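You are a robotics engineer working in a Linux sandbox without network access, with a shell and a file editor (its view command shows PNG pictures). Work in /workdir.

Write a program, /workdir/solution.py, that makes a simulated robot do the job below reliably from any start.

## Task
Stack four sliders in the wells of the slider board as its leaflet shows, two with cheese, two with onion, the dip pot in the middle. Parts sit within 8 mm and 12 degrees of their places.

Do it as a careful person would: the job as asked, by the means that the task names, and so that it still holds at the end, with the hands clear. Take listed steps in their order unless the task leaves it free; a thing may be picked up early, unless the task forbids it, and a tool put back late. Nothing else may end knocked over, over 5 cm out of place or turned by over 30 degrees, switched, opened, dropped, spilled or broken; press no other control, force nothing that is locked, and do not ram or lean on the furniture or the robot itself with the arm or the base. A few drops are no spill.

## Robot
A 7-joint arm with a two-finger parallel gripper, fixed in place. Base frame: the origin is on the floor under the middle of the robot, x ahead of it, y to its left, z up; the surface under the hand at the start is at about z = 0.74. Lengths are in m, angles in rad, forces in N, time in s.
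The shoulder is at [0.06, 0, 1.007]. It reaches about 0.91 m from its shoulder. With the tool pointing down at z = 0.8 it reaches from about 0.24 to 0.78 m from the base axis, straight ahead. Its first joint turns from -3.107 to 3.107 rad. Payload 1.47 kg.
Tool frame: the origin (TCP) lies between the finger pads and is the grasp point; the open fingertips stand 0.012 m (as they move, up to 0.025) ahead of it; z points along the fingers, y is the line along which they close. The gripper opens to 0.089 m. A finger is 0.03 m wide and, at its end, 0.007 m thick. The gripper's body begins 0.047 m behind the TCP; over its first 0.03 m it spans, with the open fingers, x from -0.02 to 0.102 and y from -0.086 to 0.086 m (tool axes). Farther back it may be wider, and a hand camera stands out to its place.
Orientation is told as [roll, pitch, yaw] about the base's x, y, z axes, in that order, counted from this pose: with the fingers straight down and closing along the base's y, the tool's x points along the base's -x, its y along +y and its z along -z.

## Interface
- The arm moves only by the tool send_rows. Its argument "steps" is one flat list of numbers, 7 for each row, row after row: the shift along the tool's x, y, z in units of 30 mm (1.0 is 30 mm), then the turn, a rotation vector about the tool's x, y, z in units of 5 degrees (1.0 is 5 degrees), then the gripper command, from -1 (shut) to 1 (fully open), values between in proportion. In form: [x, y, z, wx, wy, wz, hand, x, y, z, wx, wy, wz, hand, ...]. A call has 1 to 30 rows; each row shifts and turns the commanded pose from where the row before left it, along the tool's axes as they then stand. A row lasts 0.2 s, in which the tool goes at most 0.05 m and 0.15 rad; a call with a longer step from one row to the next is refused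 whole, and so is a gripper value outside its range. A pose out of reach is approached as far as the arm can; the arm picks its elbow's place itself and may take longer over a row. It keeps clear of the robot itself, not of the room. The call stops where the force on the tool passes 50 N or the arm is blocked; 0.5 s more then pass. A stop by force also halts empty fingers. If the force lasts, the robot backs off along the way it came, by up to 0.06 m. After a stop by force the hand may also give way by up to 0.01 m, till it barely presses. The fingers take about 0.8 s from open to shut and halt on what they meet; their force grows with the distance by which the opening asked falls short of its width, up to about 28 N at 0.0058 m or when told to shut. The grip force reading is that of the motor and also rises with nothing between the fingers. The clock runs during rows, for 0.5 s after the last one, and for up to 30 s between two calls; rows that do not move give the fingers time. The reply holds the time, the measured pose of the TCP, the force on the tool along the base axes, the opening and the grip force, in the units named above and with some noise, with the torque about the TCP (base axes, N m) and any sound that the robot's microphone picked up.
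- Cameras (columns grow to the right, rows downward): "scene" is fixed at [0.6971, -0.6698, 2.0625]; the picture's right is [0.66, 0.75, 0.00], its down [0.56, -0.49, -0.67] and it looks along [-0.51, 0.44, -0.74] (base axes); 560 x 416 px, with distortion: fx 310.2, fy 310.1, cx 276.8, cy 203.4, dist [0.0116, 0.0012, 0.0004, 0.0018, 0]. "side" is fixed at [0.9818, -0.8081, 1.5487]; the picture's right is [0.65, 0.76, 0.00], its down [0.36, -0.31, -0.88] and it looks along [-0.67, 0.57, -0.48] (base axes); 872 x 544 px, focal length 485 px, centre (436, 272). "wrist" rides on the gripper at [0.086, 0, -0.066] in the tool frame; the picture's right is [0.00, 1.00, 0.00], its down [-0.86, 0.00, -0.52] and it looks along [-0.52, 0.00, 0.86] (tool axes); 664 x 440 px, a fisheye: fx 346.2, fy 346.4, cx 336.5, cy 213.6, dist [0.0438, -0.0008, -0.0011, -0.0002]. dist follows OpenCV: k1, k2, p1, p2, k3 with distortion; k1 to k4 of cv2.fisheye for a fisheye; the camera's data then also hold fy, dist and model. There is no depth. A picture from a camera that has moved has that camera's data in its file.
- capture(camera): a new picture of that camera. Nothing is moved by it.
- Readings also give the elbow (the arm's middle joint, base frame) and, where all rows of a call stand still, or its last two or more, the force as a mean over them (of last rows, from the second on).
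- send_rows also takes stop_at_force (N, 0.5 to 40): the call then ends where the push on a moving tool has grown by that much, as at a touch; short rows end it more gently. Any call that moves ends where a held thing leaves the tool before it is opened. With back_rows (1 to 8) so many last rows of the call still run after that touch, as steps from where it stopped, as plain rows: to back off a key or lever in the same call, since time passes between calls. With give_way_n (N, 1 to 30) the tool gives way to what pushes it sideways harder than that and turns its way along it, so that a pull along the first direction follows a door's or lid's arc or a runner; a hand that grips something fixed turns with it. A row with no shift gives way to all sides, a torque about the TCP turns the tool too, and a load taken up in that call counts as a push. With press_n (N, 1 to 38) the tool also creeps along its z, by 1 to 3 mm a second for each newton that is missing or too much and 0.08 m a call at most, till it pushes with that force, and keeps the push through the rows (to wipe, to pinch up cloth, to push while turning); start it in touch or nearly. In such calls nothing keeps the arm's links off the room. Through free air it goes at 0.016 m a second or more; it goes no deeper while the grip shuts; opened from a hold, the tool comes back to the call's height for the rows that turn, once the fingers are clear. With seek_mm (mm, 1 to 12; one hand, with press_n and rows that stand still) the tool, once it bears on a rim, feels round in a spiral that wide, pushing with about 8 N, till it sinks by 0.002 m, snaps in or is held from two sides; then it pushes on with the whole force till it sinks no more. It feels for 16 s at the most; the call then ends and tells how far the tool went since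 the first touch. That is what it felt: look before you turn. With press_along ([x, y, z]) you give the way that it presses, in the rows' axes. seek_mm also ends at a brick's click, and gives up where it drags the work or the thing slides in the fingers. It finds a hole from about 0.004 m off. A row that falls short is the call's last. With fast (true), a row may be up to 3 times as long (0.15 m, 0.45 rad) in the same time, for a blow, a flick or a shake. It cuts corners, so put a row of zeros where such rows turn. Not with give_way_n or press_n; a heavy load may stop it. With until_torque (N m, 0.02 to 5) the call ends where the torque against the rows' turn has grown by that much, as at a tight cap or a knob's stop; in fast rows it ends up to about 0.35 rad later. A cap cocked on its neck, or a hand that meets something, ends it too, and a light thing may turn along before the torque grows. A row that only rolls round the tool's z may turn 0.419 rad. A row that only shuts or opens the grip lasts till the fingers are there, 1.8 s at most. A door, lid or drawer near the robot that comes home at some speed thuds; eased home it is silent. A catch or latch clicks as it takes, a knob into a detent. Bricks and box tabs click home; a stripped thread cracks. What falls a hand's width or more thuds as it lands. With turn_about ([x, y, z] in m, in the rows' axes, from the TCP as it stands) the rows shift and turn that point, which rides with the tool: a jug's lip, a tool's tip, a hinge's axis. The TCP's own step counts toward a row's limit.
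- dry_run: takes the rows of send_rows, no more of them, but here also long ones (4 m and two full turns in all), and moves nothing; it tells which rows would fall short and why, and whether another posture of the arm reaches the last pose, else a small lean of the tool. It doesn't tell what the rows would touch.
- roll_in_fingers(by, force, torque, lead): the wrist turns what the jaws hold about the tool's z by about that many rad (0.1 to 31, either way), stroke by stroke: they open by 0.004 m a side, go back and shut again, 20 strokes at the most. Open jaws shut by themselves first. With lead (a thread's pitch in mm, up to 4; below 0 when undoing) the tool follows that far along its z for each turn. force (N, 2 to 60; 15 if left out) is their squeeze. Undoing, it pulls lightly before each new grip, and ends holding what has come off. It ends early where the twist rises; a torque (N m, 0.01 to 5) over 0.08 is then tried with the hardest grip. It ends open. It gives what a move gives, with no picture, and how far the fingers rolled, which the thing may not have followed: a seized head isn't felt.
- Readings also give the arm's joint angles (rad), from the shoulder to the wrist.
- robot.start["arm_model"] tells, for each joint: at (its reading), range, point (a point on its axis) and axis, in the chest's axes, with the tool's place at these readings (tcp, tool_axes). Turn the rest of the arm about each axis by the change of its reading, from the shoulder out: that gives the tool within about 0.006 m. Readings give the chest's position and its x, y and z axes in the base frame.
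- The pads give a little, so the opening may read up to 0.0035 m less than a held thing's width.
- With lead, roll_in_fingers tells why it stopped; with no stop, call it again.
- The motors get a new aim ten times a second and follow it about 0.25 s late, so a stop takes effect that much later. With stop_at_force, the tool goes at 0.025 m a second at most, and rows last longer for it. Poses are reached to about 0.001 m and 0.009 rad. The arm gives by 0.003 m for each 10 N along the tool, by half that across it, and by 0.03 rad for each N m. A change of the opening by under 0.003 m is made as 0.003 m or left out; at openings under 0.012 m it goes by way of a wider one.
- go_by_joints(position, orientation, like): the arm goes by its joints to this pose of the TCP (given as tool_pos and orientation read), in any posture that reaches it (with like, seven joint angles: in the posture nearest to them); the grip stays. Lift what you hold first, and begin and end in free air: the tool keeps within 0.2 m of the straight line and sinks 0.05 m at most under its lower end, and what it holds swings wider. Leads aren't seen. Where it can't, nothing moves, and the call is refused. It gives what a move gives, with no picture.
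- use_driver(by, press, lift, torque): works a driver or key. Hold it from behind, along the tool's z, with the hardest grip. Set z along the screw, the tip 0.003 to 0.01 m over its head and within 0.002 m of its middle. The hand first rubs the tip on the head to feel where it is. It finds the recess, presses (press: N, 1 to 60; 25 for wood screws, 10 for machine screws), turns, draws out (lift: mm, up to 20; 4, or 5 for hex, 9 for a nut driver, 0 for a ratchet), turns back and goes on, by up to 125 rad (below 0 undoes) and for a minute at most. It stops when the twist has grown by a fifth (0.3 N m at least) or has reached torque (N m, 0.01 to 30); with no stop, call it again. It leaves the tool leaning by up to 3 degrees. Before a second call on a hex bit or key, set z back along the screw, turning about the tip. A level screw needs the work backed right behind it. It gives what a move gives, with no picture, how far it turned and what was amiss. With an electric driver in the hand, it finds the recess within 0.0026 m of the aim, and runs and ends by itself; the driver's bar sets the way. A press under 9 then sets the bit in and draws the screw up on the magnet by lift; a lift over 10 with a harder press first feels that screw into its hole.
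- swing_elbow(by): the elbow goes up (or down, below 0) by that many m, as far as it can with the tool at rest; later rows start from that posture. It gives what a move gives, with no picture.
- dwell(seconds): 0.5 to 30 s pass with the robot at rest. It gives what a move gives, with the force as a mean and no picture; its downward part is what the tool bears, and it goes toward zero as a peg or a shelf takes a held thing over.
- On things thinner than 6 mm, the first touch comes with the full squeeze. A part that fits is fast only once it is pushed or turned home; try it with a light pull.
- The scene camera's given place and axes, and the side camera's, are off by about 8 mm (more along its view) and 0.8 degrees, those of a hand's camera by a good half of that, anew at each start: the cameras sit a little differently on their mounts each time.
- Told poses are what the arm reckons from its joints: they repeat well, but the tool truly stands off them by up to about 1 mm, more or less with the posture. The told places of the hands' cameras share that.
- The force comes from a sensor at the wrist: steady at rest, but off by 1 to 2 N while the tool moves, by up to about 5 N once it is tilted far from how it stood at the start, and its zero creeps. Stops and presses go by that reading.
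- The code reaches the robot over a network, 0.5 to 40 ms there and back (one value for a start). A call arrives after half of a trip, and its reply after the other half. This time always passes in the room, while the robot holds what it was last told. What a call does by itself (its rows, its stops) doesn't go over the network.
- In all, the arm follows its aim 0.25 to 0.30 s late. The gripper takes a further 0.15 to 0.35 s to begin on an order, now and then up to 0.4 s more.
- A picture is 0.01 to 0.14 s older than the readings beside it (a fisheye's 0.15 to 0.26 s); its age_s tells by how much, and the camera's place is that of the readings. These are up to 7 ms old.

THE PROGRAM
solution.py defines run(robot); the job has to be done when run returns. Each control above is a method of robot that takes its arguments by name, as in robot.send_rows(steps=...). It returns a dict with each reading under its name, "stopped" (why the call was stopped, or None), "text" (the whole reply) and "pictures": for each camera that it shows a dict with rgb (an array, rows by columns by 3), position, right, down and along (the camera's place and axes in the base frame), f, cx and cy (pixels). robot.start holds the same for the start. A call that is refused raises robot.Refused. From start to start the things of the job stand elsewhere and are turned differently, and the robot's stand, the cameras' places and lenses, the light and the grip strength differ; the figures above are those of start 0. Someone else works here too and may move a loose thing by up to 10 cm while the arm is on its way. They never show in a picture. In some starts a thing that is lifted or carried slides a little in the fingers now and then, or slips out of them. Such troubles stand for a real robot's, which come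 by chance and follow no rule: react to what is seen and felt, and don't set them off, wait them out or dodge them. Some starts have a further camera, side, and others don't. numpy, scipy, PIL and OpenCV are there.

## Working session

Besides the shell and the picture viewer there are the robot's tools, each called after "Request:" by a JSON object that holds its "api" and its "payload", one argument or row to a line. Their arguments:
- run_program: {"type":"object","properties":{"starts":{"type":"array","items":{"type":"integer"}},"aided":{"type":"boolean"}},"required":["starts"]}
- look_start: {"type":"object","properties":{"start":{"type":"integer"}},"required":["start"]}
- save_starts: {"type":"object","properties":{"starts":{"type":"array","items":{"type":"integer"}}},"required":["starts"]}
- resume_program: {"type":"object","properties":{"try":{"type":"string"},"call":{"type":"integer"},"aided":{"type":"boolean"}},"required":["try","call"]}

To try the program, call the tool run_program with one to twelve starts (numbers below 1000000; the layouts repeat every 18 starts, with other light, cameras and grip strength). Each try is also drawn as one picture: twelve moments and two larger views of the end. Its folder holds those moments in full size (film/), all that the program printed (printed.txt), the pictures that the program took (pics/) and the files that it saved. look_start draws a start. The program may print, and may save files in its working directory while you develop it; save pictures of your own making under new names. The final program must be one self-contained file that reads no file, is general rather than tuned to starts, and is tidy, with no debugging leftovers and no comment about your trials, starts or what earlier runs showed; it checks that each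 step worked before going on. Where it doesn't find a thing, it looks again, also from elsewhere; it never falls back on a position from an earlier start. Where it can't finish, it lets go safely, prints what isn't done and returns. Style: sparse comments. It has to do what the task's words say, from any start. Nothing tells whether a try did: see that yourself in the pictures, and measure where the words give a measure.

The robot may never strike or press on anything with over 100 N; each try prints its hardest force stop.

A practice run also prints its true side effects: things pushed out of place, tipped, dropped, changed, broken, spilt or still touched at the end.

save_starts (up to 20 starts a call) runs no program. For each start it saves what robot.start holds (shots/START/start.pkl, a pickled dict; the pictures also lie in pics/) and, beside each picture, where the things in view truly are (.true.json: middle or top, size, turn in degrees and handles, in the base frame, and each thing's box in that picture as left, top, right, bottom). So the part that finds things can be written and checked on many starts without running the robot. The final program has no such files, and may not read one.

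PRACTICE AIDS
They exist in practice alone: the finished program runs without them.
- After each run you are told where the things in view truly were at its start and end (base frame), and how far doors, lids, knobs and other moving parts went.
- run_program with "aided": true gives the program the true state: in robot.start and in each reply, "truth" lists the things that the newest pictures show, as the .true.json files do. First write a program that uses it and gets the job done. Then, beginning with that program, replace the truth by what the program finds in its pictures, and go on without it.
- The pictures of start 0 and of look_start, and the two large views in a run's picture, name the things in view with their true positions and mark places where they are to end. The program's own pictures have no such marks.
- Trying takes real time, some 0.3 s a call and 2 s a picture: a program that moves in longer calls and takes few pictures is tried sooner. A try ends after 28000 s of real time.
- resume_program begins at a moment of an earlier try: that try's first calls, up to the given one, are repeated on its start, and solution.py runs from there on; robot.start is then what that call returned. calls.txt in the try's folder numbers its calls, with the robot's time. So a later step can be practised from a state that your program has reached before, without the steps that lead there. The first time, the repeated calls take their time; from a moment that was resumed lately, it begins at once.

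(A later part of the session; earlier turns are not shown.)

```bash
cd /workdir && cat src/c_find.py src/d_arm.py
```

```text
# Hue in degrees, saturation and brightness, each from and to.
COLOURS = {
    'board': ((17, 37), (0.2, 0.65), (0.3, 1.1)),
    'pot': ((-15, 14), (0.4, 9), (0.08, 1.1)),
    'base': ((52, 120), (0.14, 0.45), (0.5, 9)),
    'patty': ((8, 34), (0.13, 0.6), (0.1, 0.68)),
    'cheese': ((53, 90), (0.44, 1.2), (0.3, 9)),
    'onion': ((-75, 5), (0.04, 0.5), (0.45, 9)),
    'top': ((32, 52), (0.48, 1.0), (0.28, 1.4)),
    'overturned pot': ((-180, 180), (0, 0.11), (1.12, 9)),
}
# The same where the red is overexposed.
GLARING = {
    'base': ((52, 100), (0.04, 0.45), (0, 9)),
    'cheese': ((66, 100), (0.4, 1.2), (0, 9)),
    'onion': ((-75, 10), (0.025, 0.5), (0, 9)),
    'top': ((32, 68), (0.42, 1.0), (0, 9)),
}


def coloured(colours, kind, view, lenient=False):
    light, red, yellow = np.moveaxis(colours, -1, 0)
    values = np.degrees(np.arctan2(yellow, red)), np.hypot(red, yellow) / np.maximum(light, 0.05), light

    def within(ranges):
        if lenient:
            ranges = np.multiply(ranges, [[1, 1], [0.85, 1.25], [0.5, 1.15]]) + [[-4, 4], [0, 0], [0, 0]]
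        return np.all([(low <= value) & (value <= high) for value, (low, high) in zip(values, ranges)], 0)

    glaring = light + (2 * red + yellow) / 3 > view.glare[0]
    return within(COLOURS[kind]) | glaring & within(GLARING.get(kind, COLOURS[kind]))


def face(thing, view, lenient=False):
    """Which shares of the thing's upper face can be seen, and have its colour."""
    x, y = np.meshgrid(*[np.linspace(-0.7, 0.7, 28) * thing.radius * (0.8 if 'pot' in thing.kind else 1)] * 2)
    height = thing.height * (0.85 if thing.kind in ('top', 'pot', 'overturned pot') else 1)
    colours, seen = view.read(view.project(thing.world(np.dstack([x, y, 0 * x + height]))))
    right = np.float32(coloured(cv2.blur(colours, (5, 5)), thing.look, view, lenient))
    light, middle = colours[..., 0], np.s_[11:17, 11:17]
    if thing.look in ('base', 'onion'):
        right = np.maximum(right, (light > view.glare.max()) * (1 if lenient else 0.5))
    if not lenient and thing.kind != 'pot' and seen[middle].all() and light[middle].mean() < 0.6 * np.median(light):
        return seen.mean(), 0.0  # A ring, not a disc.
    if not lenient and thing.kind == 'overturned base' and (light / cv2.blur(light, (7, 7)))[5:-5, 5:-5].std() > 0.025:
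        return seen.mean(), 0.0  # Sesame seeds: a bun top.
    return seen.mean(), right[seen].sum() / max(seen.sum(), 1)


def mean_under(kernel, image, seen):
    kernel = np.float32(kernel / kernel.sum())
    share = cv2.filter2D(np.float32(seen), -1, kernel, borderType=cv2.BORDER_CONSTANT)
    total = cv2.filter2D(np.float32(image * seen[..., None]), -1, kernel, borderType=cv2.BORDER_CONSTANT)
    return total / np.maximum(share, 0.05)[..., None], share


def spot_board(view):
    """The best brown square of the board's size within the arm's reach, or None."""
    step, best = 0.005, (0.4, None)
    board = Thing('board', [0, 0, TABLE])
    points, colours, seen = view.plan([0, 0], 0.9, TABLE + board.height, step)
    wood = np.float32(coloured(colours, 'board', view) & seen)
    x, y = np.meshgrid(*[np.arange(-31, 32) * step] * 2)
    for yaw in np.radians(np.arange(0, 90, 5)):
        size = np.maximum(abs(x * np.cos(yaw) + y * np.sin(yaw)), abs(y * np.cos(yaw) - x * np.sin(yaw)))
        inside, around = size < board.radius, (size > board.radius) & (size < board.radius + 0.02)
        scores = cv2.filter2D(wood, -1, np.float32(inside / inside.sum() - around / around.sum()))
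        if scores.max() > best[0]:
            best = scores.max(), Thing('board', [*points.reshape(-1, 3)[scores.argmax(), :2], TABLE], yaw)
    return best[1]


def spot_parts(view, kinds):
    """Blots of a part's colour and size that stand out from their ground: kind and a point on the line of sight."""
    step = 0.002
    points, colours, seen = view.plan(view.camera()[0], 0.34, TABLE + 0.017, step)
    smooth = cv2.GaussianBlur(colours, (0, 0), 1.2)
    distance = np.hypot(*np.meshgrid(*[np.arange(-22, 23) * step] * 2))
    for kind in kinds:
        radius = Thing(kind, [0, 0, 0]).radius * (0.85 if kind == 'pot' else 1)
        layers = np.dstack([colours, coloured(smooth, kind, view)])
        inner, share = mean_under(distance < 0.85 * radius, layers, seen)
        outer, _ = mean_under(abs(distance / radius - 1.3) < 0.15, layers, seen)
        contrast = np.linalg.norm((inner - outer)[..., :3] * WEIGHTS, axis=-1)
        apart = inner[..., 3] - outer[..., 3] > (0.75 if kind == 'overturned pot' else 0.4)
        if kind == 'patty':
            apart |= inner[..., 0] < 0.75 * outer[..., 0]
        scores = np.float32((share > 0.8) * (inner[..., 3] > 0.55) * inner[..., 3] * contrast)
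        for point in points[apart & (scores > 0.04) & (scores == cv2.dilate(scores, np.ones((15, 15))))]:
            yield kind, point


def freedom(kind, across, height, lean=0.0):
    return [across, across, height, lean, lean, 0.15 * (kind in SQUARE)]


def is_there(thing, views, expected=False):
    """Whether edges and colour bear the thing out; less is asked of one that is expected there."""
    seen, right = np.array([face(thing, view, expected) for view in views]).T
    enough = 0.6 if thing.kind == 'board' else 0.47 if expected else 0.62
    return thing.support > enough and seen @ right > 0.55 * max(seen.sum(), 0.1)


def follow(thing, view, reach, height=0.003, lean=0.0):
    """The thing as this view shows it, if it is within reach of where it is expected."""
    guesses = thing.copy(), thing.copy()
    slide_onto(guesses[0], view, reach, np.radians([-10, -5, 0, 5, 10]) if thing.kind in PERIODS else [0])
    for guess in guesses:
        adjust([guess], [view], freedom(thing.kind, 0.003, height, lean))
    best = max(guesses, key=lambda guess: guess.support)
    return best if is_there(best, [view], expected=True) else None


def settle_pose(thing, views, height, widths=(5, 3, 2.5)):
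    """Fit a part to several views; it is taken to lie level unless it clearly leans."""
    leaning = thing.copy()
    adjust([leaning], views, freedom(thing.kind, 0.005, height, 0.15), widths=(8, 6, *widths))
    level = Thing(thing.kind, thing.top - [0, 0, thing.height], thing.pose[5])
    adjust([level], views, freedom(thing.kind, 0.005, height), widths=widths)
    margin = 0.06 if thing.lean < 0.25 else -0.03
    return leaning if leaning.lean > 0.08 and leaning.support > level.support + margin else level


def fit_blot(kind, point, view, views, board, leans, count):
    """The part that best explains a blot, of those tried along its line of sight; or None."""
    camera, guesses, fits = view.camera()[0], [], []
    for level in (0.004, 0.015, 0.028, 0.042, 0.055) if board.distance(point) < 0.05 else (0.004, 0.015):
        for lean in leans:
            thing = Thing(kind, [0, 0, TABLE + level])
            thing.pose[3:5] = lean[:2]
            upper = thing.world([0, 0, 0.7 * thing.height])
            thing.foot[:] += camera + (point - camera) * (camera[2] - upper[2]) / (camera[2] - point[2]) - upper
            turns = {'cheese': np.radians(np.arange(0, 90, 7.5)), 'overturned pot': np.radians(np.arange(0, 360, 15))}
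            turns = turns.get(kind, [0])[::2 if thing.lean else 1]
            score = slide_onto(thing, view, 0.009, turns)
            if score > 0.4 and face(thing, view)[1] > 0.5:
                guesses.append((score, thing))
    for _, thing in sorted(guesses, key=lambda guess: -guess[0])[:count]:
        showing = [other for other in views if face(thing, other)[0] > 0.8
                   and np.linalg.norm((other.camera()[0] - thing.foot)[:2]) < 0.3]
        showing = sorted(showing, key=lambda other: np.linalg.norm(other.camera()[0] - thing.foot))[:3]
        # On the board a part may lie at any height, and it takes two views to tell which.
        if len(showing) > (board.distance(thing.foot) < 0 or thing.lean > 0):
            thing = settle_pose(thing, showing, 0.008, (6, 4, 3, 2.5))
            if is_there(thing, showing) and thing.foot[2] - 0.8 * thing.radius * thing.lean > TABLE - 0.006:
                fits.append(thing)
    return max(fits, key=lambda fit: fit.support, default=None)


def find_parts(views, kinds, board):
    """The parts in these views; of two kinds that look alike, the earlier is tried first."""
    found = []
    looks = {kind: OVERTURNED.get(kind, kind) for kind in kinds}
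    blots = [(view, *blot) for view in views for blot in spot_parts(view, dict.fromkeys(looks.values()))]
    blots.sort(key=lambda blot: np.linalg.norm(blot[2] - blot[0].camera()[0]))
    leaning = [lean * unit(angle) for lean in (0.35, 0.7) for angle in np.arange(8) * np.pi / 4]
    for leans, count, within in (([np.zeros(2)], 3, 1), (leaning, 10, 0.05)):
        for view, look, point in blots:
            known = [view.project(other.top) for other in found if other.look == look]
            if board.distance(point) > within or any(np.linalg.norm(at - view.project(point)) < 15 for at in known):
                continue
            fits = (fit_blot(kind, point, view, views, board, leans, count) for kind in kinds if looks[kind] == look)
            thing = next(filter(None, fits), None)
            if thing and not any(map(thing.coincides, found)):
                found.append(thing)
    return found


SHOULDER = np.array([0.06, 0, 1.007])
FLIP = np.diag([1.0, -1, -1])
UP = np.array([0, 0, 1.0])
WIDEST = 0.0887
TRAVEL = TABLE + 0.14


class Setback(Exception):
    pass


def azimuth(point):
    return np.arctan2(point[1] - SHOULDER[1], point[0] - SHOULDER[0])


def facing(heading, tilt):
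    """The tool with its camera toward the heading and its fingers leaning that way by tilt."""
    return about_z(heading) @ FLIP @ turn([0, tilt, 0])


def twist_of(position, rotation):
    return wrap(yaw_of(rotation @ FLIP) - azimuth(position))


def within_reach(position, rotation):
    wrist = position - 0.247 * rotation[:, 2] - SHOULDER
    along = wrist @ rotation[:, 2]
    return np.hypot(along, np.sqrt(wrist @ wrist - along ** 2) - 0.076) < 0.635


class Arm:
    def __init__(self, robot):
        self.robot, self.hand = robot, 1.0
        self.note(robot.start)
        self.aim, self.aim_axes = self.position, self.rotation

    def note(self, reply):
        self.position = np.array(reply['tool_pos'], float)
        self.rotation = Rotation.from_euler('xyz', reply['orientation']).as_matrix() @ np.diag([-1.0, 1, -1])
        self.width, self.squeeze, self.joints = reply['grip_width'], reply['gripper_force'], reply['joint angles']
        return reply.get('stopped')

    def send(self, rows, **options):
        for first in range(0, len(rows), 30):
            steps = [float(value) for row in rows[first:first + 30] for value in row]
            try:
                stopped = self.note(self.robot.send_rows(steps=steps, **options))
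            except self.robot.Refused as refusal:
                return str(refusal)
            if stopped:
                return stopped

    def wait(self, seconds=0.5):
        self.note(self.robot.dwell(seconds=seconds))

    def move(self, position, rotation=None, step=0.04, touch=None):
        """Go straight to a pose, never turning the wrist through its end stop. Tells why it stopped, if so."""
        rotation = self.aim_axes if rotation is None else rotation
        shift = position - self.aim
        twist = wrap(twist_of(self.aim, self.aim_axes) + self.joints[6]) - self.joints[6]
        spin = wrap(azimuth(position) - azimuth(self.aim)) + twist_of(position, rotation) - twist
        rest = Rotation.from_matrix(about_z(-spin) @ rotation @ self.aim_axes.T).as_rotvec()
        count = int(max(np.linalg.norm(shift) / step, (abs(spin) + np.linalg.norm(rest)) / 0.135)) + 1
        rows, axes = [], self.aim_axes
        for share in np.arange(1, count + 1) / count:
            following = about_z(spin * share) @ turn(rest * share) @ self.aim_axes
            angles = Rotation.from_matrix(axes.T @ following).as_rotvec()
            rows.append([*axes.T @ shift / count / 0.03, *np.degrees(angles) / 5, self.hand])
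            axes = following
        stopped = self.send(rows, **({'stop_at_force': touch} if touch else {}))
        # The joints move in steps, so a reading tells only roughly where the arm now aims.
        trust = 1 if stopped or np.linalg.norm(self.position - position) > 0.004 else 0.5
        self.aim = position + trust * (self.position - position)
        self.aim_axes = turn(trust * Rotation.from_matrix(self.rotation @ rotation.T).as_rotvec()) @ rotation
        return stopped

    def go(self, position, rotation=None, **options):
        stopped = self.move(position, rotation, **options)
        if stopped or np.linalg.norm(self.position - position) > 0.008:
            raise Setback(f'the arm was held up ({stopped})')

    def rise(self, height=TRAVEL):
        if self.position[2] < height - 0.005:
            self.go(np.array([*self.position[:2], height]), step=0.025)

    def unwind(self, position):
        """With the upper arm upright, the first and third joints drift apart; set them back at a place in free air."""
        heading = float(azimuth(position))
        if stopped := self.move(position, facing(heading, 0)):
            raise Setback(f'the arm was held up ({stopped})')
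        try:
            self.note(self.robot.go_by_joints(position=position.tolist(), orientation=[0, 0, wrap(heading + np.pi)],
                                              like=[heading, -0.3, 0, 2.2, 0, 1.2, 0]))
        except self.robot.Refused:
            return
        self.aim, self.aim_axes = self.position, self.rotation

    def travel(self, position, rotation):
        """Take the empty hand over the things on the table, and round the robot's own column."""
        self.rise()
        if abs(self.joints[2]) > 0.7 or abs(self.joints[6]) > 2.5 or abs(self.joints[0] - azimuth(self.position)) > 1.2:
            self.unwind(SHOULDER + 0.4 * unit(azimuth(self.position)))
        while abs(wrap(azimuth(position) - azimuth(self.position))) > 1.2:
            swing = about_z(0.8 * np.sign(wrap(azimuth(position) - azimuth(self.position))))
            self.go(SHOULDER + swing @ (self.position - SHOULDER), swing @ self.rotation)
        self.go(np.array([*position[:2], max(position[2], TRAVEL)]), rotation)

    def open_to(self, width):
        self.hand = min(2 * width / WIDEST - 1, 1)

    def release(self, width):
        self.open_to(width)
        self.send([[0] * 6 + [self.hand]])
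        for _ in range(6):
            self.wait()
            if self.width > min(width, WIDEST) - 0.003:
                return
        raise Setback('the fingers did not open')

    def settle_grip(self):
        steady = 0
        for _ in range(12):
            width, squeeze = self.width, self.squeeze
            self.wait()
            steady = steady + 1 if abs(self.width - width) < 0.0007 and abs(self.squeeze - squeeze) < 2 else 0
            if steady >= (2 if 1.5 < self.squeeze < 8 else 4):
                return

    def close(self, width):
        """Close gently; a grip that comes out hard is taken anew."""
        openings = np.linspace((self.hand + 1) * WIDEST / 2, width, 5)
        for attempt in range(3):
            if attempt:
                self.release(openings[0])
            self.open_to(width)
            self.send([[0] * 6 + [2 * opening / WIDEST - 1] for opening in openings[1:]])
            self.settle_grip()
            if self.squeeze < 14:
                return
```

```bash
cd /workdir && cat src/e_job.py
```

```text
ORDER = ('pot', 'base', 'patty', 'onion', 'cheese', 'top')
NAMES = dict(pot='dip pot', base='bun base', patty='patty', onion='onion', cheese='cheese', top='bun top')
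NAMES.update({kind: f'overturned {NAMES[kind.split()[1]]}' for kind in OVERTURNED})
# Wells count (away from the robot, to the left) from the middle of the board.
RECIPE = {
    (0, 0): ('pot',),
    (1, 1): ('base', 'patty', 'onion', 'top'),
    (1, -1): ('base', 'patty', 'onion', 'top'),
    (-1, 1): ('base', 'patty', 'cheese', 'top'),
    (-1, -1): ('base', 'patty', 'cheese', 'top'),
}
WELL_PITCH, WELL_FLOOR = 0.052, 0.012
# The opening to ask for, the opening that it gives on the part, and the fingertips' height over its foot.
GRIPS = {
    'pot': (0.0322, 0.035, 0.012),
    'base': (0.053, 0.0548, 0.006),
    'patty': (0.0525, 0.0544, 0.003),
    'onion': (0.046, 0.0477, -0.0015),
    'cheese': (0.042, 0.0437, -0.001),
    'top': (0.053, 0.0548, 0.002),
    'overturned base': (0.053, 0.0548, 0.003),
    'overturned top': (0.053, 0.0548, 0.007),
    'overturned pot': (0.0322, 0.035, 0.009),
}
PLAY = 0.014
STEEPEST, FLATTEST = 0.68, 1.18
# Where to look for parts, in the board's frame.
NEARBY = [(0.05, -0.24), (0.07, 0), (0.05, 0.22), (-0.16, 0.22), (-0.18, 0), (-0.16, -0.24)]
FARTHER = [(-0.2, -0.42), (-0.05, -0.36), (0.12, -0.36), (0.16, -0.12), (0.16, 0.12), (0.12, 0.34),
           (-0.05, 0.32), (-0.2, 0.36), (-0.22, 0.12), (-0.05, 0.1), (-0.05, -0.12), (-0.22, -0.14)]
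HAND_CORNERS = np.array([[0.105, 0.03, -0.047], [0.105, -0.03, -0.047], [0.02, 0.086, -0.047], [0.02, -0.086, -0.047]])


class Job:
    def __init__(self, robot):
        self.robot, self.arm = robot, Arm(robot)
        self.eye = Eye(robot.start['pictures']['wrist'], self.arm.position, self.arm.rotation)
        self.cast = self.board = self.held = None
        self.levels = dict.fromkeys(RECIPE, 0)
        self.loose, self.vacated, self.attempts, self.tries = [], [], [], Counter()

    def look(self):
        self.arm.wait()
        picture = self.robot.capture(camera='wrist')['pictures']['wrist']
        return View(picture, self.eye, self.arm.position, self.arm.rotation, self.arm.width, self.cast)

    def look_at(self, point, distance, twist=0.0):
        heading = azimuth(point)
        tilt = np.interp(np.hypot(*(point - SHOULDER)[:2]), [0.3, 0.55], [0, 0.42]) * np.cos(twist)
        for outward in np.arange(0, 0.7, 0.04):
            rotation = turn(-outward * unit(heading + np.pi / 2)) @ facing(heading + twist, tilt)
            position = point - rotation @ (self.eye.place + distance * self.eye.axes[:, 2])
            position[2] = max(position[2], TRAVEL)
            if within_reach(position, rotation):
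                break
        else:
            return None
        if np.hypot(*(position - SHOULDER)[:2]) < 0.22:
            position[:2] = (SHOULDER + 0.22 * unit(heading))[:2]
        self.arm.open_to(WIDEST)
        try:
            self.arm.travel(position, rotation)
        except Setback as setback:
            print(f'Leaving out a view: {setback}.')
            return None
        return self.look()

    def looks(self, points, distance, twists=(0.0,)):
        views = [self.look_at(point, distance, twist) for point in points for twist in twists]
        return [view for view in views if view]

    def seat(self, well, level):
        height = WELL_FLOOR + sum(Thing(kind, [0, 0, 0]).height for kind in RECIPE[well][:level])
        foot = self.board.world([*np.multiply(well, WELL_PITCH), height])
        return Thing(RECIPE[well][level], foot, self.board.pose[5])

    def placed(self):
        return [self.seat(well, level) for well in RECIPE for level in range(self.levels[well])]

    def missing(self):
        return [(kind, well) for kind in ORDER for well in RECIPE if kind in RECIPE[well][self.levels[well]:]]

    def find_board(self, eye=None):
        """Find the board, first where the room's camera suggests. Gives the views that it was fitted to."""
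        hint = spot_board(View(self.robot.capture(camera='scene')['pictures']['scene']))
        points = [thing.foot for thing in (hint, self.board) if thing]
        points += [[0, 0, TABLE] + 0.55 * unit(azimuth(self.arm.position) + a) for a in (0, -0.7, 0.7, -1.4, 1.4)]
        for point in points:
            view = self.look_at(point, 0.38)
            board = view and spot_board(view)
            if not board:
                continue
            heading = self.board.pose[5] if any(self.levels.values()) else azimuth(board.foot)
            board.pose[5] = heading + wrap(board.pose[5] - heading, np.pi / 2)
            self.board, self.cast = board, view.cast
            views = self.looks([board.top], 0.33) + self.looks([board.top], 0.235, (1.5, 0, -1.5))
            views = [view.without(self.placed()) for view in views]
            if not views:
                continue
            if eye:
                eye.error[:] = 0
            adjust([board], views, freedom('board', 0.02, 0.003), eye, (25, 15, 8, 5, 3, 2.5))
            if is_there(board, views):
                return views
        raise Setback('the board was not found')

    def prepare(self):
        """Calibrate the wrist camera on the board from all sides, and note the loose parts."""
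        for _ in range(3):
            views, around = self.find_board(self.eye), self.survey(NEARBY, 0.35)
            adjust([self.board], views + around, freedom('board', 0.005, 0.003), self.eye, (8, 5, 3, 2.5))
            if self.board.support > 0.75:
                return self.take_stock(around)
        raise Setback('the camera could not be calibrated on the board')

    def view_board(self):
        for attempt in range(3):
            if attempt:
                self.find_board()
            view = self.look_at(self.board.top, 0.25)
            board = view and follow(self.board, view.without(self.placed() + self.loose), 0.002, height=0)
            if board:
                self.board = board
                return view
        raise Setback('the board cannot be seen')

    def board_stays(self, view):
        """Whether each of the board's edges in view still has wood within it and none beyond."""
        view = view.without([*self.placed(), *self.loose, self.in_hand()])
        points, out, _ = self.board.outline(view)
        side_shows = ((view.camera()[0] - self.board.foot) @ self.board.rotation * out).sum(1) > self.board.radius
        bands = np.array([points - 0.004 * out, points + 0.005 * out - np.outer(side_shows, self.board.height * UP)])
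        colours, seen = view.read(view.project(self.board.world(bands)))
        light, red, yellow = np.moveaxis(colours, -1, 0)
        wood = (red > 0.1 * light) & (red > yellow)
        wrong, seen = np.reshape([seen & (wood != [[True], [False]]), seen], (2, 8, -1)).sum(-1)
        return np.all(wrong <= 0.6 * seen + 2)

    def is_real(self, part):
        """No part lies within a stack; and behind the board stands the leaflet, with pictures of the parts."""
        if any(other.distance(part.middle) < 0 and part.top[2] < other.top[2] for other in self.placed()):
            return False
        behind = (part.foot - self.board.foot) @ unit(self.board.pose[5]) > 0.13
        return not behind or (part.support > 0.76 and part.foot[2] < TABLE + 0.017)

    def take_stock(self, views):
        kinds = [kind for kind in ORDER if any(kind == other for other, _ in self.missing())]
        kinds = [kind for kind in OVERTURNED if kinds and kind == f'overturned {kinds[0]}'] + kinds
        taken = self.placed() + [Thing('patty', self.seat(well, 0).foot) for well in RECIPE if not self.levels[well]]
        found = [part for part in find_parts(views, kinds, self.board)
                 if self.is_real(part) and not any(map(part.coincides, taken))]
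        self.loose = [part for part in self.loose if not any(map(part.coincides, found))] + found
        # There is one pot; glare on a tray can pass for another.
        for part in sorted((part for part in self.loose if 'pot' in part.kind), key=lambda part: part.support)[:-1]:
            self.loose.remove(part)

    def survey(self, spots, distance):
        return self.looks([self.board.world([*spot, 0]) for spot in spots], distance)

    def look_around(self, point):
        points = [[*point[:2], TABLE + 0.02] + side * unit(azimuth(point) + np.pi / 2) for side in (-0.06, 0.06)]
        self.take_stock(self.looks(points, 0.28))

    def supply(self, kind):
        """The loose parts of a kind; if none is known, look farther and farther."""
        for search in (None, (NEARBY, 0.35), (FARTHER, 0.3), (NEARBY + FARTHER, 0.22)):
            if search:
                self.take_stock(self.survey(*search))
            parts = [part for part in self.loose if part.kind in (kind, f'overturned {kind}')]
            if parts:
                return parts
        raise Setback(f'no {NAMES[kind]} was found')

    def can_work(self, point, position, rotation):
        """Whether the tool, working on a point, is within its reach and clear of the leaflet behind the board."""
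        if rotation[2, 0] < -0.02 or rotation[2, 2] > -np.cos(STEEPEST):
            return False
        ahead = unit(self.board.pose[5])
        wall = max(0.125, (point - self.board.foot) @ ahead + 0.05)
        corners = position + HAND_CORNERS @ rotation.T - self.board.foot
        return ((corners @ ahead - 0.577 * corners[:, 2]).max() < wall - 0.02 and within_reach(position, rotation)
                and within_reach(np.array([*position[:2], TRAVEL]), rotation))

    def grip_pose(self, part, grip):
        """The tool's pose on a part, from its rotation on a level one: the pads meet it near their lower corner."""
        _, width, height = GRIPS[part.kind]
        tip, rotation = tip_length(width), part.tilt @ grip
        tips = np.array([[x, y, tip] for x in (-0.015, 0.015) for y in (-width / 2 - 0.007, width / 2 + 0.007)])
        offset = -grip @ [-np.clip(0.02 * grip[2, 0], -0.006, 0.006), 0, tip - 0.004]
        offset[2] = height - (tips @ grip[2]).min()
        position = part.foot + part.tilt @ offset
        sunk = self.board.foot[2] + 0.0007 - position[2] - (tips @ rotation[2]).min()
        return position + UP * max(sunk, 0), rotation

    def finger_gap(self, part, position, rotation):
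        side, tip = part.radius + PLAY / 2, tip_length(GRIPS[part.kind][1])
        spots = [[x, sign * (side + y), tip - z] for x in (-0.015, 0, 0.015) for sign in (-1, 1)
                 for y, z in ((0, 0), (0.008, 0), (0.015, 0.01), (0.03, 0.04))]
        spots = position + np.vstack([spots, HAND_CORNERS]) @ rotation.T
        others = [other for other in (self.board, *self.placed(), *self.loose)
                  if not part.coincides(other) and other.peak > part.foot[2] + 0.003]
        return min([np.maximum(other.distance(spots), spots[:, 2] - other.peak).min() for other in others] + [1])

    def plan_grip(self, part, seat):
        """The grip with the most room, the least twist and the least tilt, and whether it can seat the part."""
        radial, options = azimuth(part.foot), []
        headings = radial + np.radians(np.arange(-90, 91, 7.5))
        if part.kind in PERIODS:
            headings = radial + wrap(part.pose[5] - radial + np.arange(0, 3, PERIODS[part.kind]), np.pi)
        for heading in headings:
            for tilt in np.radians(np.arange(-40, 80, 2) if part.lean else np.arange(0, 40, 2)):
                grip = facing(heading, tilt)
                position, rotation = self.grip_pose(part, grip)
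                if not self.can_work(part.foot, position, rotation):
                    continue
                seats = self.can_work(seat.foot, *self.grip_pose(seat, facing(seat.pose[5], tilt)))
                if seats or part.lean:
                    cost = 0.5 * abs(heading - radial) + 2 * abs(tilt) + 25 * rotation[2, 1] ** 2 + 2 * (not seats)
                    cost += 400 * max(0.006 - self.finger_gap(part, position, rotation), 0)
                    cost += sum(1.5 * np.cos(heading - failed) ** 4 for place, failed in self.attempts
                                if np.linalg.norm(place - part.foot) < 0.01)
                    options.append((cost, grip, seats))
                if seats:
                    break
        if not options:
            raise Setback(f'the {NAMES[part.kind]} is out of reach')
        return min(options, key=lambda option: option[0])[1:]

    def holding(self, kind):
        for _ in range(3):
            if self.arm.squeeze > 1 and abs(self.arm.width - GRIPS[kind][1]) < 0.0035:
                return True
            self.arm.wait()
        return False

    def hover(self, part, grip):
        position, rotation = self.grip_pose(part, grip)
        return position + part.tilt[:, 2] * (part.height + 0.008 - GRIPS[part.kind][2]), rotation

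    def approach(self, part, seat):
        """Look at the part from above, then from close by; if it leans otherwise than thought, plan anew."""
        views, planned, close = [], None, False
        self.arm.open_to(2 * part.radius + PLAY)
        for _ in range(7):
            if planned is None or np.linalg.norm(part.pose[3:5] - planned.pose[3:5]) > 0.07:
                (grip, seats), planned, close = self.plan_grip(part, seat), part, False
                self.arm.travel(*self.hover(part, grip))
            elif close:
                return part, grip, seats
            else:
                close = True
                if stopped := self.arm.move(*self.hover(part, grip), step=0.005, touch=4):
                    self.attempts.append((part.foot, yaw_of(grip @ FLIP)))
                    raise Setback(f'the arm was held up ({stopped})')
                if part.kind == 'overturned pot':
                    continue  # In the hand's shade it is as grey as the table.
            views.append(self.look())
            seen = follow(part, views[-1], 0.008 if close else 0.015)
            if seen is None:
                raise Setback(f'the {NAMES[part.kind]} is no longer where it was seen')
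            part = settle_pose(seen, views, 0.004)
            if part.kind in PERIODS:
                grip = about_z(wrap(part.pose[5] - yaw_of(grip @ FLIP), PERIODS[part.kind])) @ grip
        raise Setback(f'it is unclear how the {NAMES[part.kind]} lies')

    def grasp(self, part, grip):
        arm, name = self.arm, NAMES[part.kind]
        self.attempts.append((part.foot, yaw_of(grip @ FLIP)))
        above, rotation = self.hover(part, grip)
        if np.linalg.norm(arm.position - above) > 0.0015:
            arm.go(above, rotation)
        position, rotation = self.grip_pose(part, grip)
        if arm.move(position, rotation, step=0.003, touch=3.5) and arm.position[2] > position[2] + 0.003:
            raise Setback(f'the fingers met something beside the {name}')
        arm.close(GRIPS[part.kind][0])
        if not self.holding(part.kind):
            raise Setback(f'the {name} was not gripped')
        self.keep(part)

    def pick(self, part, seat):
        part, grip, seats = self.approach(part, seat)
        self.grasp(part, grip)
        if not part.lean and part.foot[2] < TABLE + 0.012 and self.board.distance(part.foot) > 0:
            self.vacated.append(part.foot)
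        if not seats:
            raise Setback(f'the {NAMES[part.kind]} leans too far and has to be set down first')

    def keep(self, part):
        self.held = part, self.arm.position, self.arm.rotation

    def in_hand(self, position=None, rotation=None):
        """The held part's pose with the tool as it stands, or at another pose."""
        part, pivot, axes = self.held
        if position is None:
            position, rotation = self.arm.position, self.arm.rotation
        return part.moved(rotation @ axes.T, pivot, position)

    def bring(self, foot, rotation, **options):
        """Take the held part's foot to a point. Tells whether a touch stopped it."""
        part = self.held[0]
        for _ in range(3):
            position = foot - self.in_hand(np.zeros(3), rotation).foot
            stopped = self.arm.move(position, rotation, **options)
            if not self.holding(part.kind):
                raise Setback(f'the {NAMES[part.kind]} slipped out of the fingers')
            if not stopped and np.linalg.norm(self.arm.position - position) < 0.008:
                return False
            if stopped and options.get('touch') and 'left the tool' not in stopped:
                return True
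            if 'left the tool' not in (stopped or ''):
                break
        raise Setback(f'the arm was held up ({stopped})')

    def upright(self, seat):
        """The tool's rotation that holds the part level and square with the board."""
        part = self.in_hand()
        rotation = self.arm.rotation
        if part.lean > 0.04:
            rotation = turn([*-part.pose[3:5], 0]) @ rotation
        spin = seat.pose[5] - yaw_of(rotation @ FLIP)
        if part.kind == 'cheese':
            spin += wrap(seat.pose[5] - part.pose[5] - spin, np.pi / 2)
        return about_z(spin) @ rotation

    def carry(self, goal, rotation):
        part = self.in_hand()
        path = np.linspace(part.foot, goal, 30)
        below = [other.peak for other in (self.board, *self.placed(), *self.loose)
                 if other.distance(path).min() < 0.06]
        height = max(part.foot[2], goal[2], *below) + 0.016 + part.radius * part.lean
        self.bring(np.array([*part.foot[:2], height]), self.arm.rotation, step=0.015)
        self.bring(np.array([*goal[:2], height]), rotation, step=0.025)

    def measure_hold(self, view):
        """See whether the part sits as it was gripped, or has slid along or across the fingers."""
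        guesses = []
        for axis, doubt in ((None, 0), (2, 0.08), (0, 0.18)):
            part = self.in_hand()
            if axis is not None:
                slide_onto(part, view, 0.01, axes=[self.arm.rotation[:, axis]])
            adjust([part], [view], freedom(part.kind, 0.001, 0.001), widths=(4, 3, 2.5))
            guesses.append((part.support - doubt, part))
        best = max(guesses, key=lambda guess: guess[0])[1]
        if best.support > 0.4:
            self.keep(best)

    def place(self, well):
        level = self.levels[well]
        seat = self.seat(well, level)
        name = NAMES[seat.kind]
        self.carry(seat.foot, self.upright(seat))
        self.bring(seat.foot + 0.014 * UP, self.arm.rotation, step=0.004, touch=3)
        for nudge in ((0, 0), (0, 0), (1, 0), (-1, 0), (0, 1), (0, -1)):
            view = self.look()
            self.measure_hold(view)
            if self.tries[well, level] < 4 and not self.board_stays(view):
                raise Setback('the board is no longer where it was seen')
            foot, rotation = seat.foot + seat.rotation[:, :2] @ nudge * 0.0015, self.upright(seat)
            self.bring(foot + 0.0075 * UP, rotation, step=0.003, touch=3)
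            if not self.bring(foot - 0.012 * UP, rotation, step=0.001, touch=2.5):
                raise Setback(f'nothing was felt under the {name}')
            if level > 0 or self.in_hand().foot[2] < foot[2] + 0.003:
                break
            self.bring(self.in_hand().foot + 0.008 * UP, rotation, step=0.004)
        else:
            raise Setback(f'the {name} does not go into its well')
        if self.in_hand().foot[2] > foot[2] + 0.008:
            raise Setback(f'something lies where the {name} belongs')
        self.let_go()
        self.levels[well] += 1

    def let_go(self):
        self.arm.release(2 * self.held[0].radius + PLAY)
        self.held = None
        self.arm.rise()

    def set_down(self):
        """Lower the held part till it touches, and let go. Gives the part as it then lies."""
        self.arm.move(self.arm.position - UP * (self.in_hand().foot[2] - TABLE + 0.005), step=0.002, touch=2.5)
        part = self.in_hand()
        self.let_go()
        return part

    def free_places(self):
        part = self.in_hand()
        places = sorted(self.vacated, key=lambda foot: np.linalg.norm(foot - part.foot))
        places += [self.seat(well, 0).foot for well in RECIPE if any(well) and not self.levels[well]]
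        return [foot for foot in places if all(other.distance(foot) > part.radius + 0.01 for other in self.loose)]

    def resting_place(self, places):
        """One of these places for the held part, and the tool's rotation that rights it as far as it can."""
        part = self.in_hand()
        for share in np.linspace(1, 0, 11):
            righted = turn([*-share * part.pose[3:5], 0]) @ self.arm.rotation
            for foot in places:
                rotation = about_z(azimuth(foot) - yaw_of(righted @ FLIP)) @ righted
                if self.can_work(foot, foot - self.in_hand(np.zeros(3), rotation).foot, rotation):
                    return foot, rotation
        raise Setback('there is no free place')

    def lane(self, foot):
        """How well the hand can lie low between a place and the robot, and its best heading for that."""
        options = []
        for side in (-0.3, 0.3):
            points = np.linspace(foot, foot - 0.16 * unit(azimuth(foot) + np.array([0, side])), 9)
            room = min(other.distance(points).min() - 0.04 * (other.peak > TABLE + 0.035)
                       for other in (self.board, *self.placed(), *self.loose))
            if room > 0.03 and 0.46 < np.hypot(*(foot - SHOULDER)[:2]) < 0.68:
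                score = min(room, 0.07) - 3 * abs(foot[2] - TABLE) - 0.1 * self.board.distance(points).max()
                options.append((score, azimuth(foot) + side + np.pi))
        return max(options, default=None)

    def turn_over(self):
        """Grip the bun anew with the tool leaning one way, swing it to the other, and let the bun tip upright."""
        arm = self.arm
        foot, rotation = self.resting_place(sorted(filter(self.lane, self.free_places()), key=self.lane, reverse=True))
        self.carry(foot, rotation)
        part = self.set_down()
        part, grip = Thing(part.kind, part.foot), facing(self.lane(foot)[1], -0.8)
        arm.travel(*self.hover(part, grip))
        arm.go(*self.hover(part, grip), step=0.005, touch=5)
        self.grasp(part, grip)
        self.tip_up(part.foot + 0.037 * UP, facing(azimuth(foot), FLATTEST))

    def stand_up(self):
        """Tip the pot upright in an empty well if its mouth faces the camera; else lay it there the other way round."""
        arm, middle, heading = self.arm, self.in_hand().middle, yaw_of(self.arm.rotation @ FLIP)
        pot = Thing('pot', middle - 0.015 * UP).moved(turn(1.48 * unit(heading + np.pi / 2)), middle, middle)
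        foot, rotation = self.resting_place(sorted(self.free_places(), key=lambda foot: (
            self.board.distance(foot) > 0, abs(np.linalg.norm(foot - SHOULDER) - 0.6))))
        if face(pot, self.look(), lenient=True)[1] > 0.3:
            self.keep(pot)
            rotation = facing(azimuth(foot), FLATTEST)
            pot = self.in_hand(np.zeros(3), rotation)
            self.tip_up(foot - pot.foot + (pot.radius * np.sin(pot.lean) + 0.001) * UP, rotation)
        else:
            self.carry(foot, about_z(2.2) @ rotation)
            self.look_around(self.set_down().foot)

    def tip_up(self, position, rotation):
        """Let go with the tool lying low, so that the part tips upright."""
        arm, above = self.arm, np.array([*position[:2], TRAVEL])
        arm.rise()
        arm.unwind(above)
        arm.go(above, rotation)
        arm.go(position, step=0.005, touch=8)
        self.let_go()
        arm.go(above, facing(azimuth(position), 0))
        self.look_around(position)

    def make_safe(self):
        """Set down what is held and lift the hand. Tells where to look for the part."""
        arm = self.arm
        if self.held and self.holding(self.held[0].kind):
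            try:
                self.carry(*self.resting_place(self.free_places()))
            except Setback:
                pass
            self.set_down()
        elif arm.squeeze > 0.8:
            arm.release(arm.width + 0.01)
        self.held = None
        point = arm.position + 0.02 * arm.rotation[:, 2]
        arm.rise()
        return point

    def sits(self, well, level, view):
        seat = self.seat(well, level)
        part = follow(seat, view, 0.01, height=0.001, lean=0.03)
        slack = 1 if self.tries[well, level] < 3 else 1.4
        return (part and np.linalg.norm(part.foot - seat.foot) < 0.0045 * slack and part.lean < 0.11 * slack
                and abs(part.pose[5] - seat.pose[5]) < 0.11 * slack)

    def covered(self, thing):
        return any(part.foot[2] > thing.top[2] - 0.6 * thing.height and thing.distance(part.foot) < 0.8 * part.radius
                   for part in self.loose)

    def inspect(self):
        """Check the board and the uppermost part in each well; what is out of place counts as loose again."""
        view = self.view_board()
        for well, level in self.levels.items():
            fallen = [part for part in self.loose
                      if 0 < level < len(RECIPE[well]) and self.seat(well, level).coincides(part)]
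            if fallen and self.sits(well, level, view):
                self.loose.remove(fallen[0])
                self.levels[well] += 1
            elif level and not self.covered(seat := self.seat(well, level - 1)):
                if self.sits(well, level - 1, view) or any(
                        self.sits(well, level - 1, other) for other in self.looks([seat.top], 0.22, (0, 1.0))):
                    continue
                self.levels[well] -= 1
                self.look_around(seat.top)
                if self.covered(seat) and not any(map(seat.coincides, self.loose)):
                    self.levels[well] += 1

    def choose(self):
        """The next well and its part: a part that has strayed onto the board, else the well farthest from any."""
        kind = self.missing()[0][0]
        parts = self.supply(kind)
        parts = [part for part in parts if not self.covered(part)] or parts
        strays = [part for part in parts if self.board.distance(part.foot) < 0.015]
        parts, choices = strays or [part for part in parts if part.kind == kind] or parts, []
        for well in [well for other, well in self.missing() if other == kind]:
            gaps = [np.hypot(*(part.foot - self.seat(well, self.levels[well]).foot)[:2]) for part in parts]
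            choices.append((min(gaps), well, parts[np.argmin(gaps)]))
        choices.sort(key=lambda choice: choice[0])
        return choices[0 if strays else -1][1:]

    def recover(self):
        for last in (False, False, True):
            try:
                self.look_around(self.make_safe())
                return self.inspect()
            except Setback:
                if last:
                    raise

    def work(self):
        self.prepare()
        while self.missing():
            well, part = self.choose()
            self.tries[well, self.levels[well]] += 1
            if self.tries[well, self.levels[well]] > 10:
                raise Setback(f'the {NAMES[part.kind]} could not be placed')
            self.loose.remove(part)
            try:
                self.pick(part, self.seat(well, self.levels[well]))
                if part.kind == 'overturned pot':
                    self.stand_up()
                elif part.kind in OVERTURNED:
                    self.turn_over()
                else:
                    self.place(well)
                self.inspect()
            except Setback as setback:
                print(f'Trying again: {setback}.')
                self.recover()


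def run(robot):
    job = Job(robot)
    try:
        job.work()
        job.arm.rise(TRAVEL + 0.06)
    except (Setback, robot.Refused) as setback:
        print(f'Stopping: {setback}.')
        try:
            job.make_safe()
        except (Setback, robot.Refused) as further:
            print(f'The hand may not be clear: {further}.')
    missing = Counter(NAMES[kind] for kind, _ in job.missing())
    if missing:
        print('Not done:', ', '.join(f'{count} x {name}' for name, count in missing.items()))
    else:
        print('Done: four sliders and the dip pot are on the board.')
```

```bash
cd /workdir && cat dev.py && cat ev3.sh mm.py ts.py && ls runs | tail -20
```

```text
import pickle as _pk, time as _tm, traceback as _tb, builtins as _bi
_LOG = open('trace.txt', 'w'); _VIEWS = []; _ST = {'truth': None, 'time': 0, 'n': 0}
_K = {'dip pot': 'pot', 'bun base': 'base', 'grilled patty': 'patty', 'cheese square': 'cheese', 'onion slice': 'onion', 'bun top': 'top', 'slider board': 'board'}
def _log(*a): _bi.print('%6.1f' % _ST['time'], *a, file=_LOG); _LOG.flush()
def print(*a): _log('PRINT', *a); 'DROP' in str(a[0]) or _bi.print(str(a[0])[:90], *a[1:])
def _cmp(t):
    if t is None: return 'None'
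    s = '%s %s lean %.1f sup %.2f' % (t.kind, np.round(t.foot * 1000, 1).tolist(), np.degrees(t.lean), t.support)
    T = [x for x in _ST['truth'] or [] if _K.get(x['name']) == t.kind.split()[-1]]
    if T:
        x = min(T, key=lambda x: np.linalg.norm(x['centre'] - t.foot)); d = (t.world([0, 0, t.height / 2]) - x['centre']) * 1000
        s += ' ERR %s tilt %s' % (np.round(d, 1).tolist(), x['tilt'])
        if t.kind in SQUARE: s += ' dyaw %.1f' % np.degrees(wrap(t.pose[5] - np.radians(x['yaw']), np.pi / 2))
    return s
_note = Arm.note
def note(self, r):
    out = _note(self, r); _ST['time'] = r['time']; _ST['n'] += 1
    if r.get('truth'): _ST['truth'] = r['truth']
    _log('   .', _ST['n'], r['tool_pos'], r['orientation'], 'F', r['contact_force'], 'w', r['grip_width'], r['gripper_force'], 'q', ' '.join('%.1f' % q for q in r['joint angles']), (out or '')[:70]); return out
Arm.note = note
_unw = Arm.unwind
def _unwind(self, p): _log('UNWIND', self.joints); _unw(self, p)
Arm.unwind = _unwind
_look = Job.look
def look(self):
    v = _look(self); _ST['n'] += 1
    _VIEWS.append(dict(pic={k: x for k, x in v.picture.items() if k != 'rgb'}, p=v.position, R=v.rotation, w=self.arm.width, truth=_ST['truth'], eye=(self.eye.place, self.eye.axes, self.eye.error.copy()), cast=self.cast,
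                       board=self.board and self.board.pose.copy(), levels=dict(self.levels), held=self.held and (self.held[0].kind, self.in_hand().pose), loose=[(t.kind, t.pose.copy()) for t in self.loose]))
    _log('PIC', len(_VIEWS) - 1); return v
Job.look = look
def _wrapf(name):
    f = globals()[name]
    def g(*a, **k):
        r = f(*a, **k)
        if name == 'follow' or _ST.get('pick'): _log(name, _cmp(r) if r else 'None ' + _cmp(a[0]))
        return r
    globals()[name] = g
_wrapf('follow'); _wrapf('settle_pose')
def _wrapm(name, before=None, after=None):
    f = getattr(Job, name)
    def g(self, *a, **k):
        if before: before(self, *a)
        try: r = f(self, *a, **k)
        finally:
            if name == 'pick': _ST['pick'] = False
        if after: after(self, r, *a)
        return r
    setattr(Job, name, g)
_wrapm('pick', lambda s, p, seat: (_ST.update(pick=True), _log('PICK', _cmp(p))), lambda s, r, *a: _log('GRIPPED', s.arm.width, s.arm.squeeze))
def _plog(s, r, p, seat):
    pos, R = s.grip_pose(p, r[0])
    _log('PLAN twist %.0f tilt %.0f rel %.0f roll %.0f seats %s gap %.1f' % (np.degrees(twist_of(p.foot, R)), np.degrees(np.arcsin(R[2, 0])), np.degrees(np.arcsin(r[0][2, 0])), np.degrees(np.arcsin(R[2, 1])), r[1], 1000 * s.finger_gap(p, pos, R)))
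_wrapm('plan_grip', None, _plog)
_wrapm('turn_over', lambda s: _log('TURNAT'))
_wrapm('stand_up', lambda s: _log('STANDUP', _cmp(s.in_hand())))
_face = face
def face(t, v, lenient=False):
    r = _face(t, v, lenient)
    if t.lean > 1.3 and t.kind == 'pot': _log('MOUTH', r)
    return r
_wrapm('resting_place', None, lambda s, r, *a: _log('REST', r[0].round(3), 'lean %.0f' % np.degrees(s.in_hand(np.zeros(3), r[1]).lean)))
_wrapm('measure_hold', lambda s, v: _log('HOLD0', _cmp(s.in_hand())), lambda s, r, v: _log('HOLD1', _cmp(s.in_hand())))
_wrapm('let_go', lambda s: _log('LETGO', _cmp(s.in_hand())))
_wrapm('place', lambda s, w: _log('PLACE', w, _cmp(s.seat(w, s.levels[w]))), lambda s, r, w: _log('PLACED', w, _cmp(s.seat(w, s.levels[w] - 1))))
_wrapm('prepare', None, lambda s, r: _log('CALIB', _cmp(s.board), np.round(s.eye.error * 1000, 1)))
_wrapm('find_board', None, lambda s, r, *a: _log('BOARD', _cmp(s.board), np.round(s.eye.error * 1000, 1)))
_wrapm('take_stock', None, lambda s, r, v: [_log('STOCK', _cmp(t)) for t in s.loose])
_wrapm('sits', None, lambda s, r, w, l, v: r or _log('NOTSIT', w, l))
_run = run
def run(robot):
    t0 = _tm.process_time()
    try: _run(robot)
    except Exception: _log(_tb.format_exc()); raise
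    finally: _log('CPU', _tm.process_time() - t0); _pk.dump(_VIEWS, open('views.pkl', 'wb'))
_init = Job.__init__
def _resume_init(self, robot):
    _init(self, robot); _ST['truth'] = robot.start.get('truth')
    T = robot.start.get('truth') or []
    if robot.start['time'] > 1 and T:
        b = [x for x in T if x['name'] == 'slider board'][0]; c = np.array(b['centre'])
        self.board = Thing('board', [*c[:2], TABLE], azimuth(c) + wrap(np.radians(b['yaw']) - azimuth(c), np.pi / 2))
        for w in RECIPE:
            for l in range(len(RECIPE[w])):
                s = self.seat(w, l)
                if any(_K.get(x['name']) == s.kind and np.linalg.norm(x['centre'] - s.world([0, 0, s.height / 2])) < 0.005 for x in T): self.levels[w] = l + 1
        if self.levels[-1, -1] >= 3 or self.levels[-1, 1] >= 3: self.levels[1, 1] = max(self.levels[1, 1], 3); self.levels[1, -1] = max(self.levels[1, -1], 3)
        _log('RESUME', self.levels); self.vacated = [np.array(p) for p in _VAC]
Job.__init__ = _resume_init
_work = Job.work
def _short_work(self):
    if self.robot.start['time'] > 1:
        n = len(self.missing()); m = self.missing
        def choose(c=self.choose):
            if n - len(m()) >= 1 and not any(self.board.distance(p.foot) < 0 for p in self.loose) or sum(self.tries.values()) >= 2: raise Setback('DEV END')
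            return c()
        self.choose = choose
    if _DROP > 0.8:
        def choose(c=self.choose):
            if self.levels[0, 0]: raise Setback('DEV END')
            return c()
        self.choose = choose
    _work(self)
if True: Job.work = _short_work
_DROP = float('DROPRATE'); _rng = np.random.default_rng()
_place = Job.place
def _dropping_place(self, well):
    part = self.in_hand(); seat = self.seat(well, self.levels[well]); n = self.tries[well, self.levels[well]]
    if n == 1 and _rng.random() < (_DROP * (_DROP < 0.6) if part.kind != 'pot' else min(2 * _DROP, 1)):
        path = np.linspace(part.foot, seat.foot, 200); d = self.board.distance(path)
        u = _rng.random()
        k = np.argmin(abs(d - _rng.uniform(-0.005, 0.9 * part.radius))) if u < 0.4 else _rng.integers(0, 200) if u < 0.7 else _rng.integers(0, 90)
        if part.kind == 'pot' and _DROP > 0.6: k = np.argmin(abs(d - _rng.uniform(0.003, 0.015)))
        below = [o.peak for o in (self.board, *self.placed(), *self.loose) if o.distance(path).min() < 0.06]
        h = max(part.foot[2], seat.foot[2], *below) + 0.016
        self.bring(np.array([*part.foot[:2], h]), self.arm.rotation, step=0.015)
        self.bring(np.array([*path[k, :2], h]), self.arm.rotation, step=0.025)
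        _log('DROP', part.kind, path[k].round(3), 'd %.0f' % (1000 * d[k]), 'h %.3f' % h)
        self.arm.release(self.arm.width + 0.007)
        raise Setback('DROP')
    _place(self, well)
if _DROP: Job.place = _dropping_place
_FLIPPED = set()
def _flipping_place(self, well):
    kind = self.held[0].kind; left = sum(k == kind for k, _ in self.missing())
    if kind not in _FLIPPED and (kind, left) in (('base', 1), ('top', 4)):
        _FLIPPED.add(kind); _log('DROP flip', kind); self.turn_over(); raise Setback('DROP')
    _place(self, well)
if _DROP < 0: Job.place = _flipping_place
#!/bin/bash
# events of a run
grep -E "${3:-PICK|PLAN.*False|follow None|PRINT|DROP [a-z]|REST|PLACED|NOTSIT|Error|File}" runs/$1/trace.txt | grep -v "again: DROP" | sed -E 's/(PLACED \([-0-9, ]*\) \w+).*/\1/' | cut -c1-${2:-110}
from rp import *
import sys
ims=[]
for a in sys.argv[2:]:
    run,pics=a.split(':'); M,get=views(run)
    ims+=[get(int(i)).picture['rgb'][:,:,::-1].copy() for i in pics.split(',')]
mosaic(ims,int(sys.argv[1]))
# replay take_stock on given pictures
from rp import *
import sys
for a in sys.argv[1:]:
    run,pics=a.split(':'); M,get=views(run); pics=[int(x) for x in pics.split(',')]
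    j=job(M[pics[-1]]); j.loose=[]; j.take_stock([get(i) for i in pics])
    print(a,[(t.kind,(t.foot*1000).round().tolist(),round(float(t.support),2),round(float(np.degrees(t.lean)))) for t in j.loose], len(j.loose))
051_start14
051_start16
051_start3
051_start6
051_start7
051_start9
052_start3
052_start9
053_start43
053_start44
053_start47
053_start51
053_start53
053_start59
054_start44
054_start45
054_start46
054_start48
054_start49
054_start50
```

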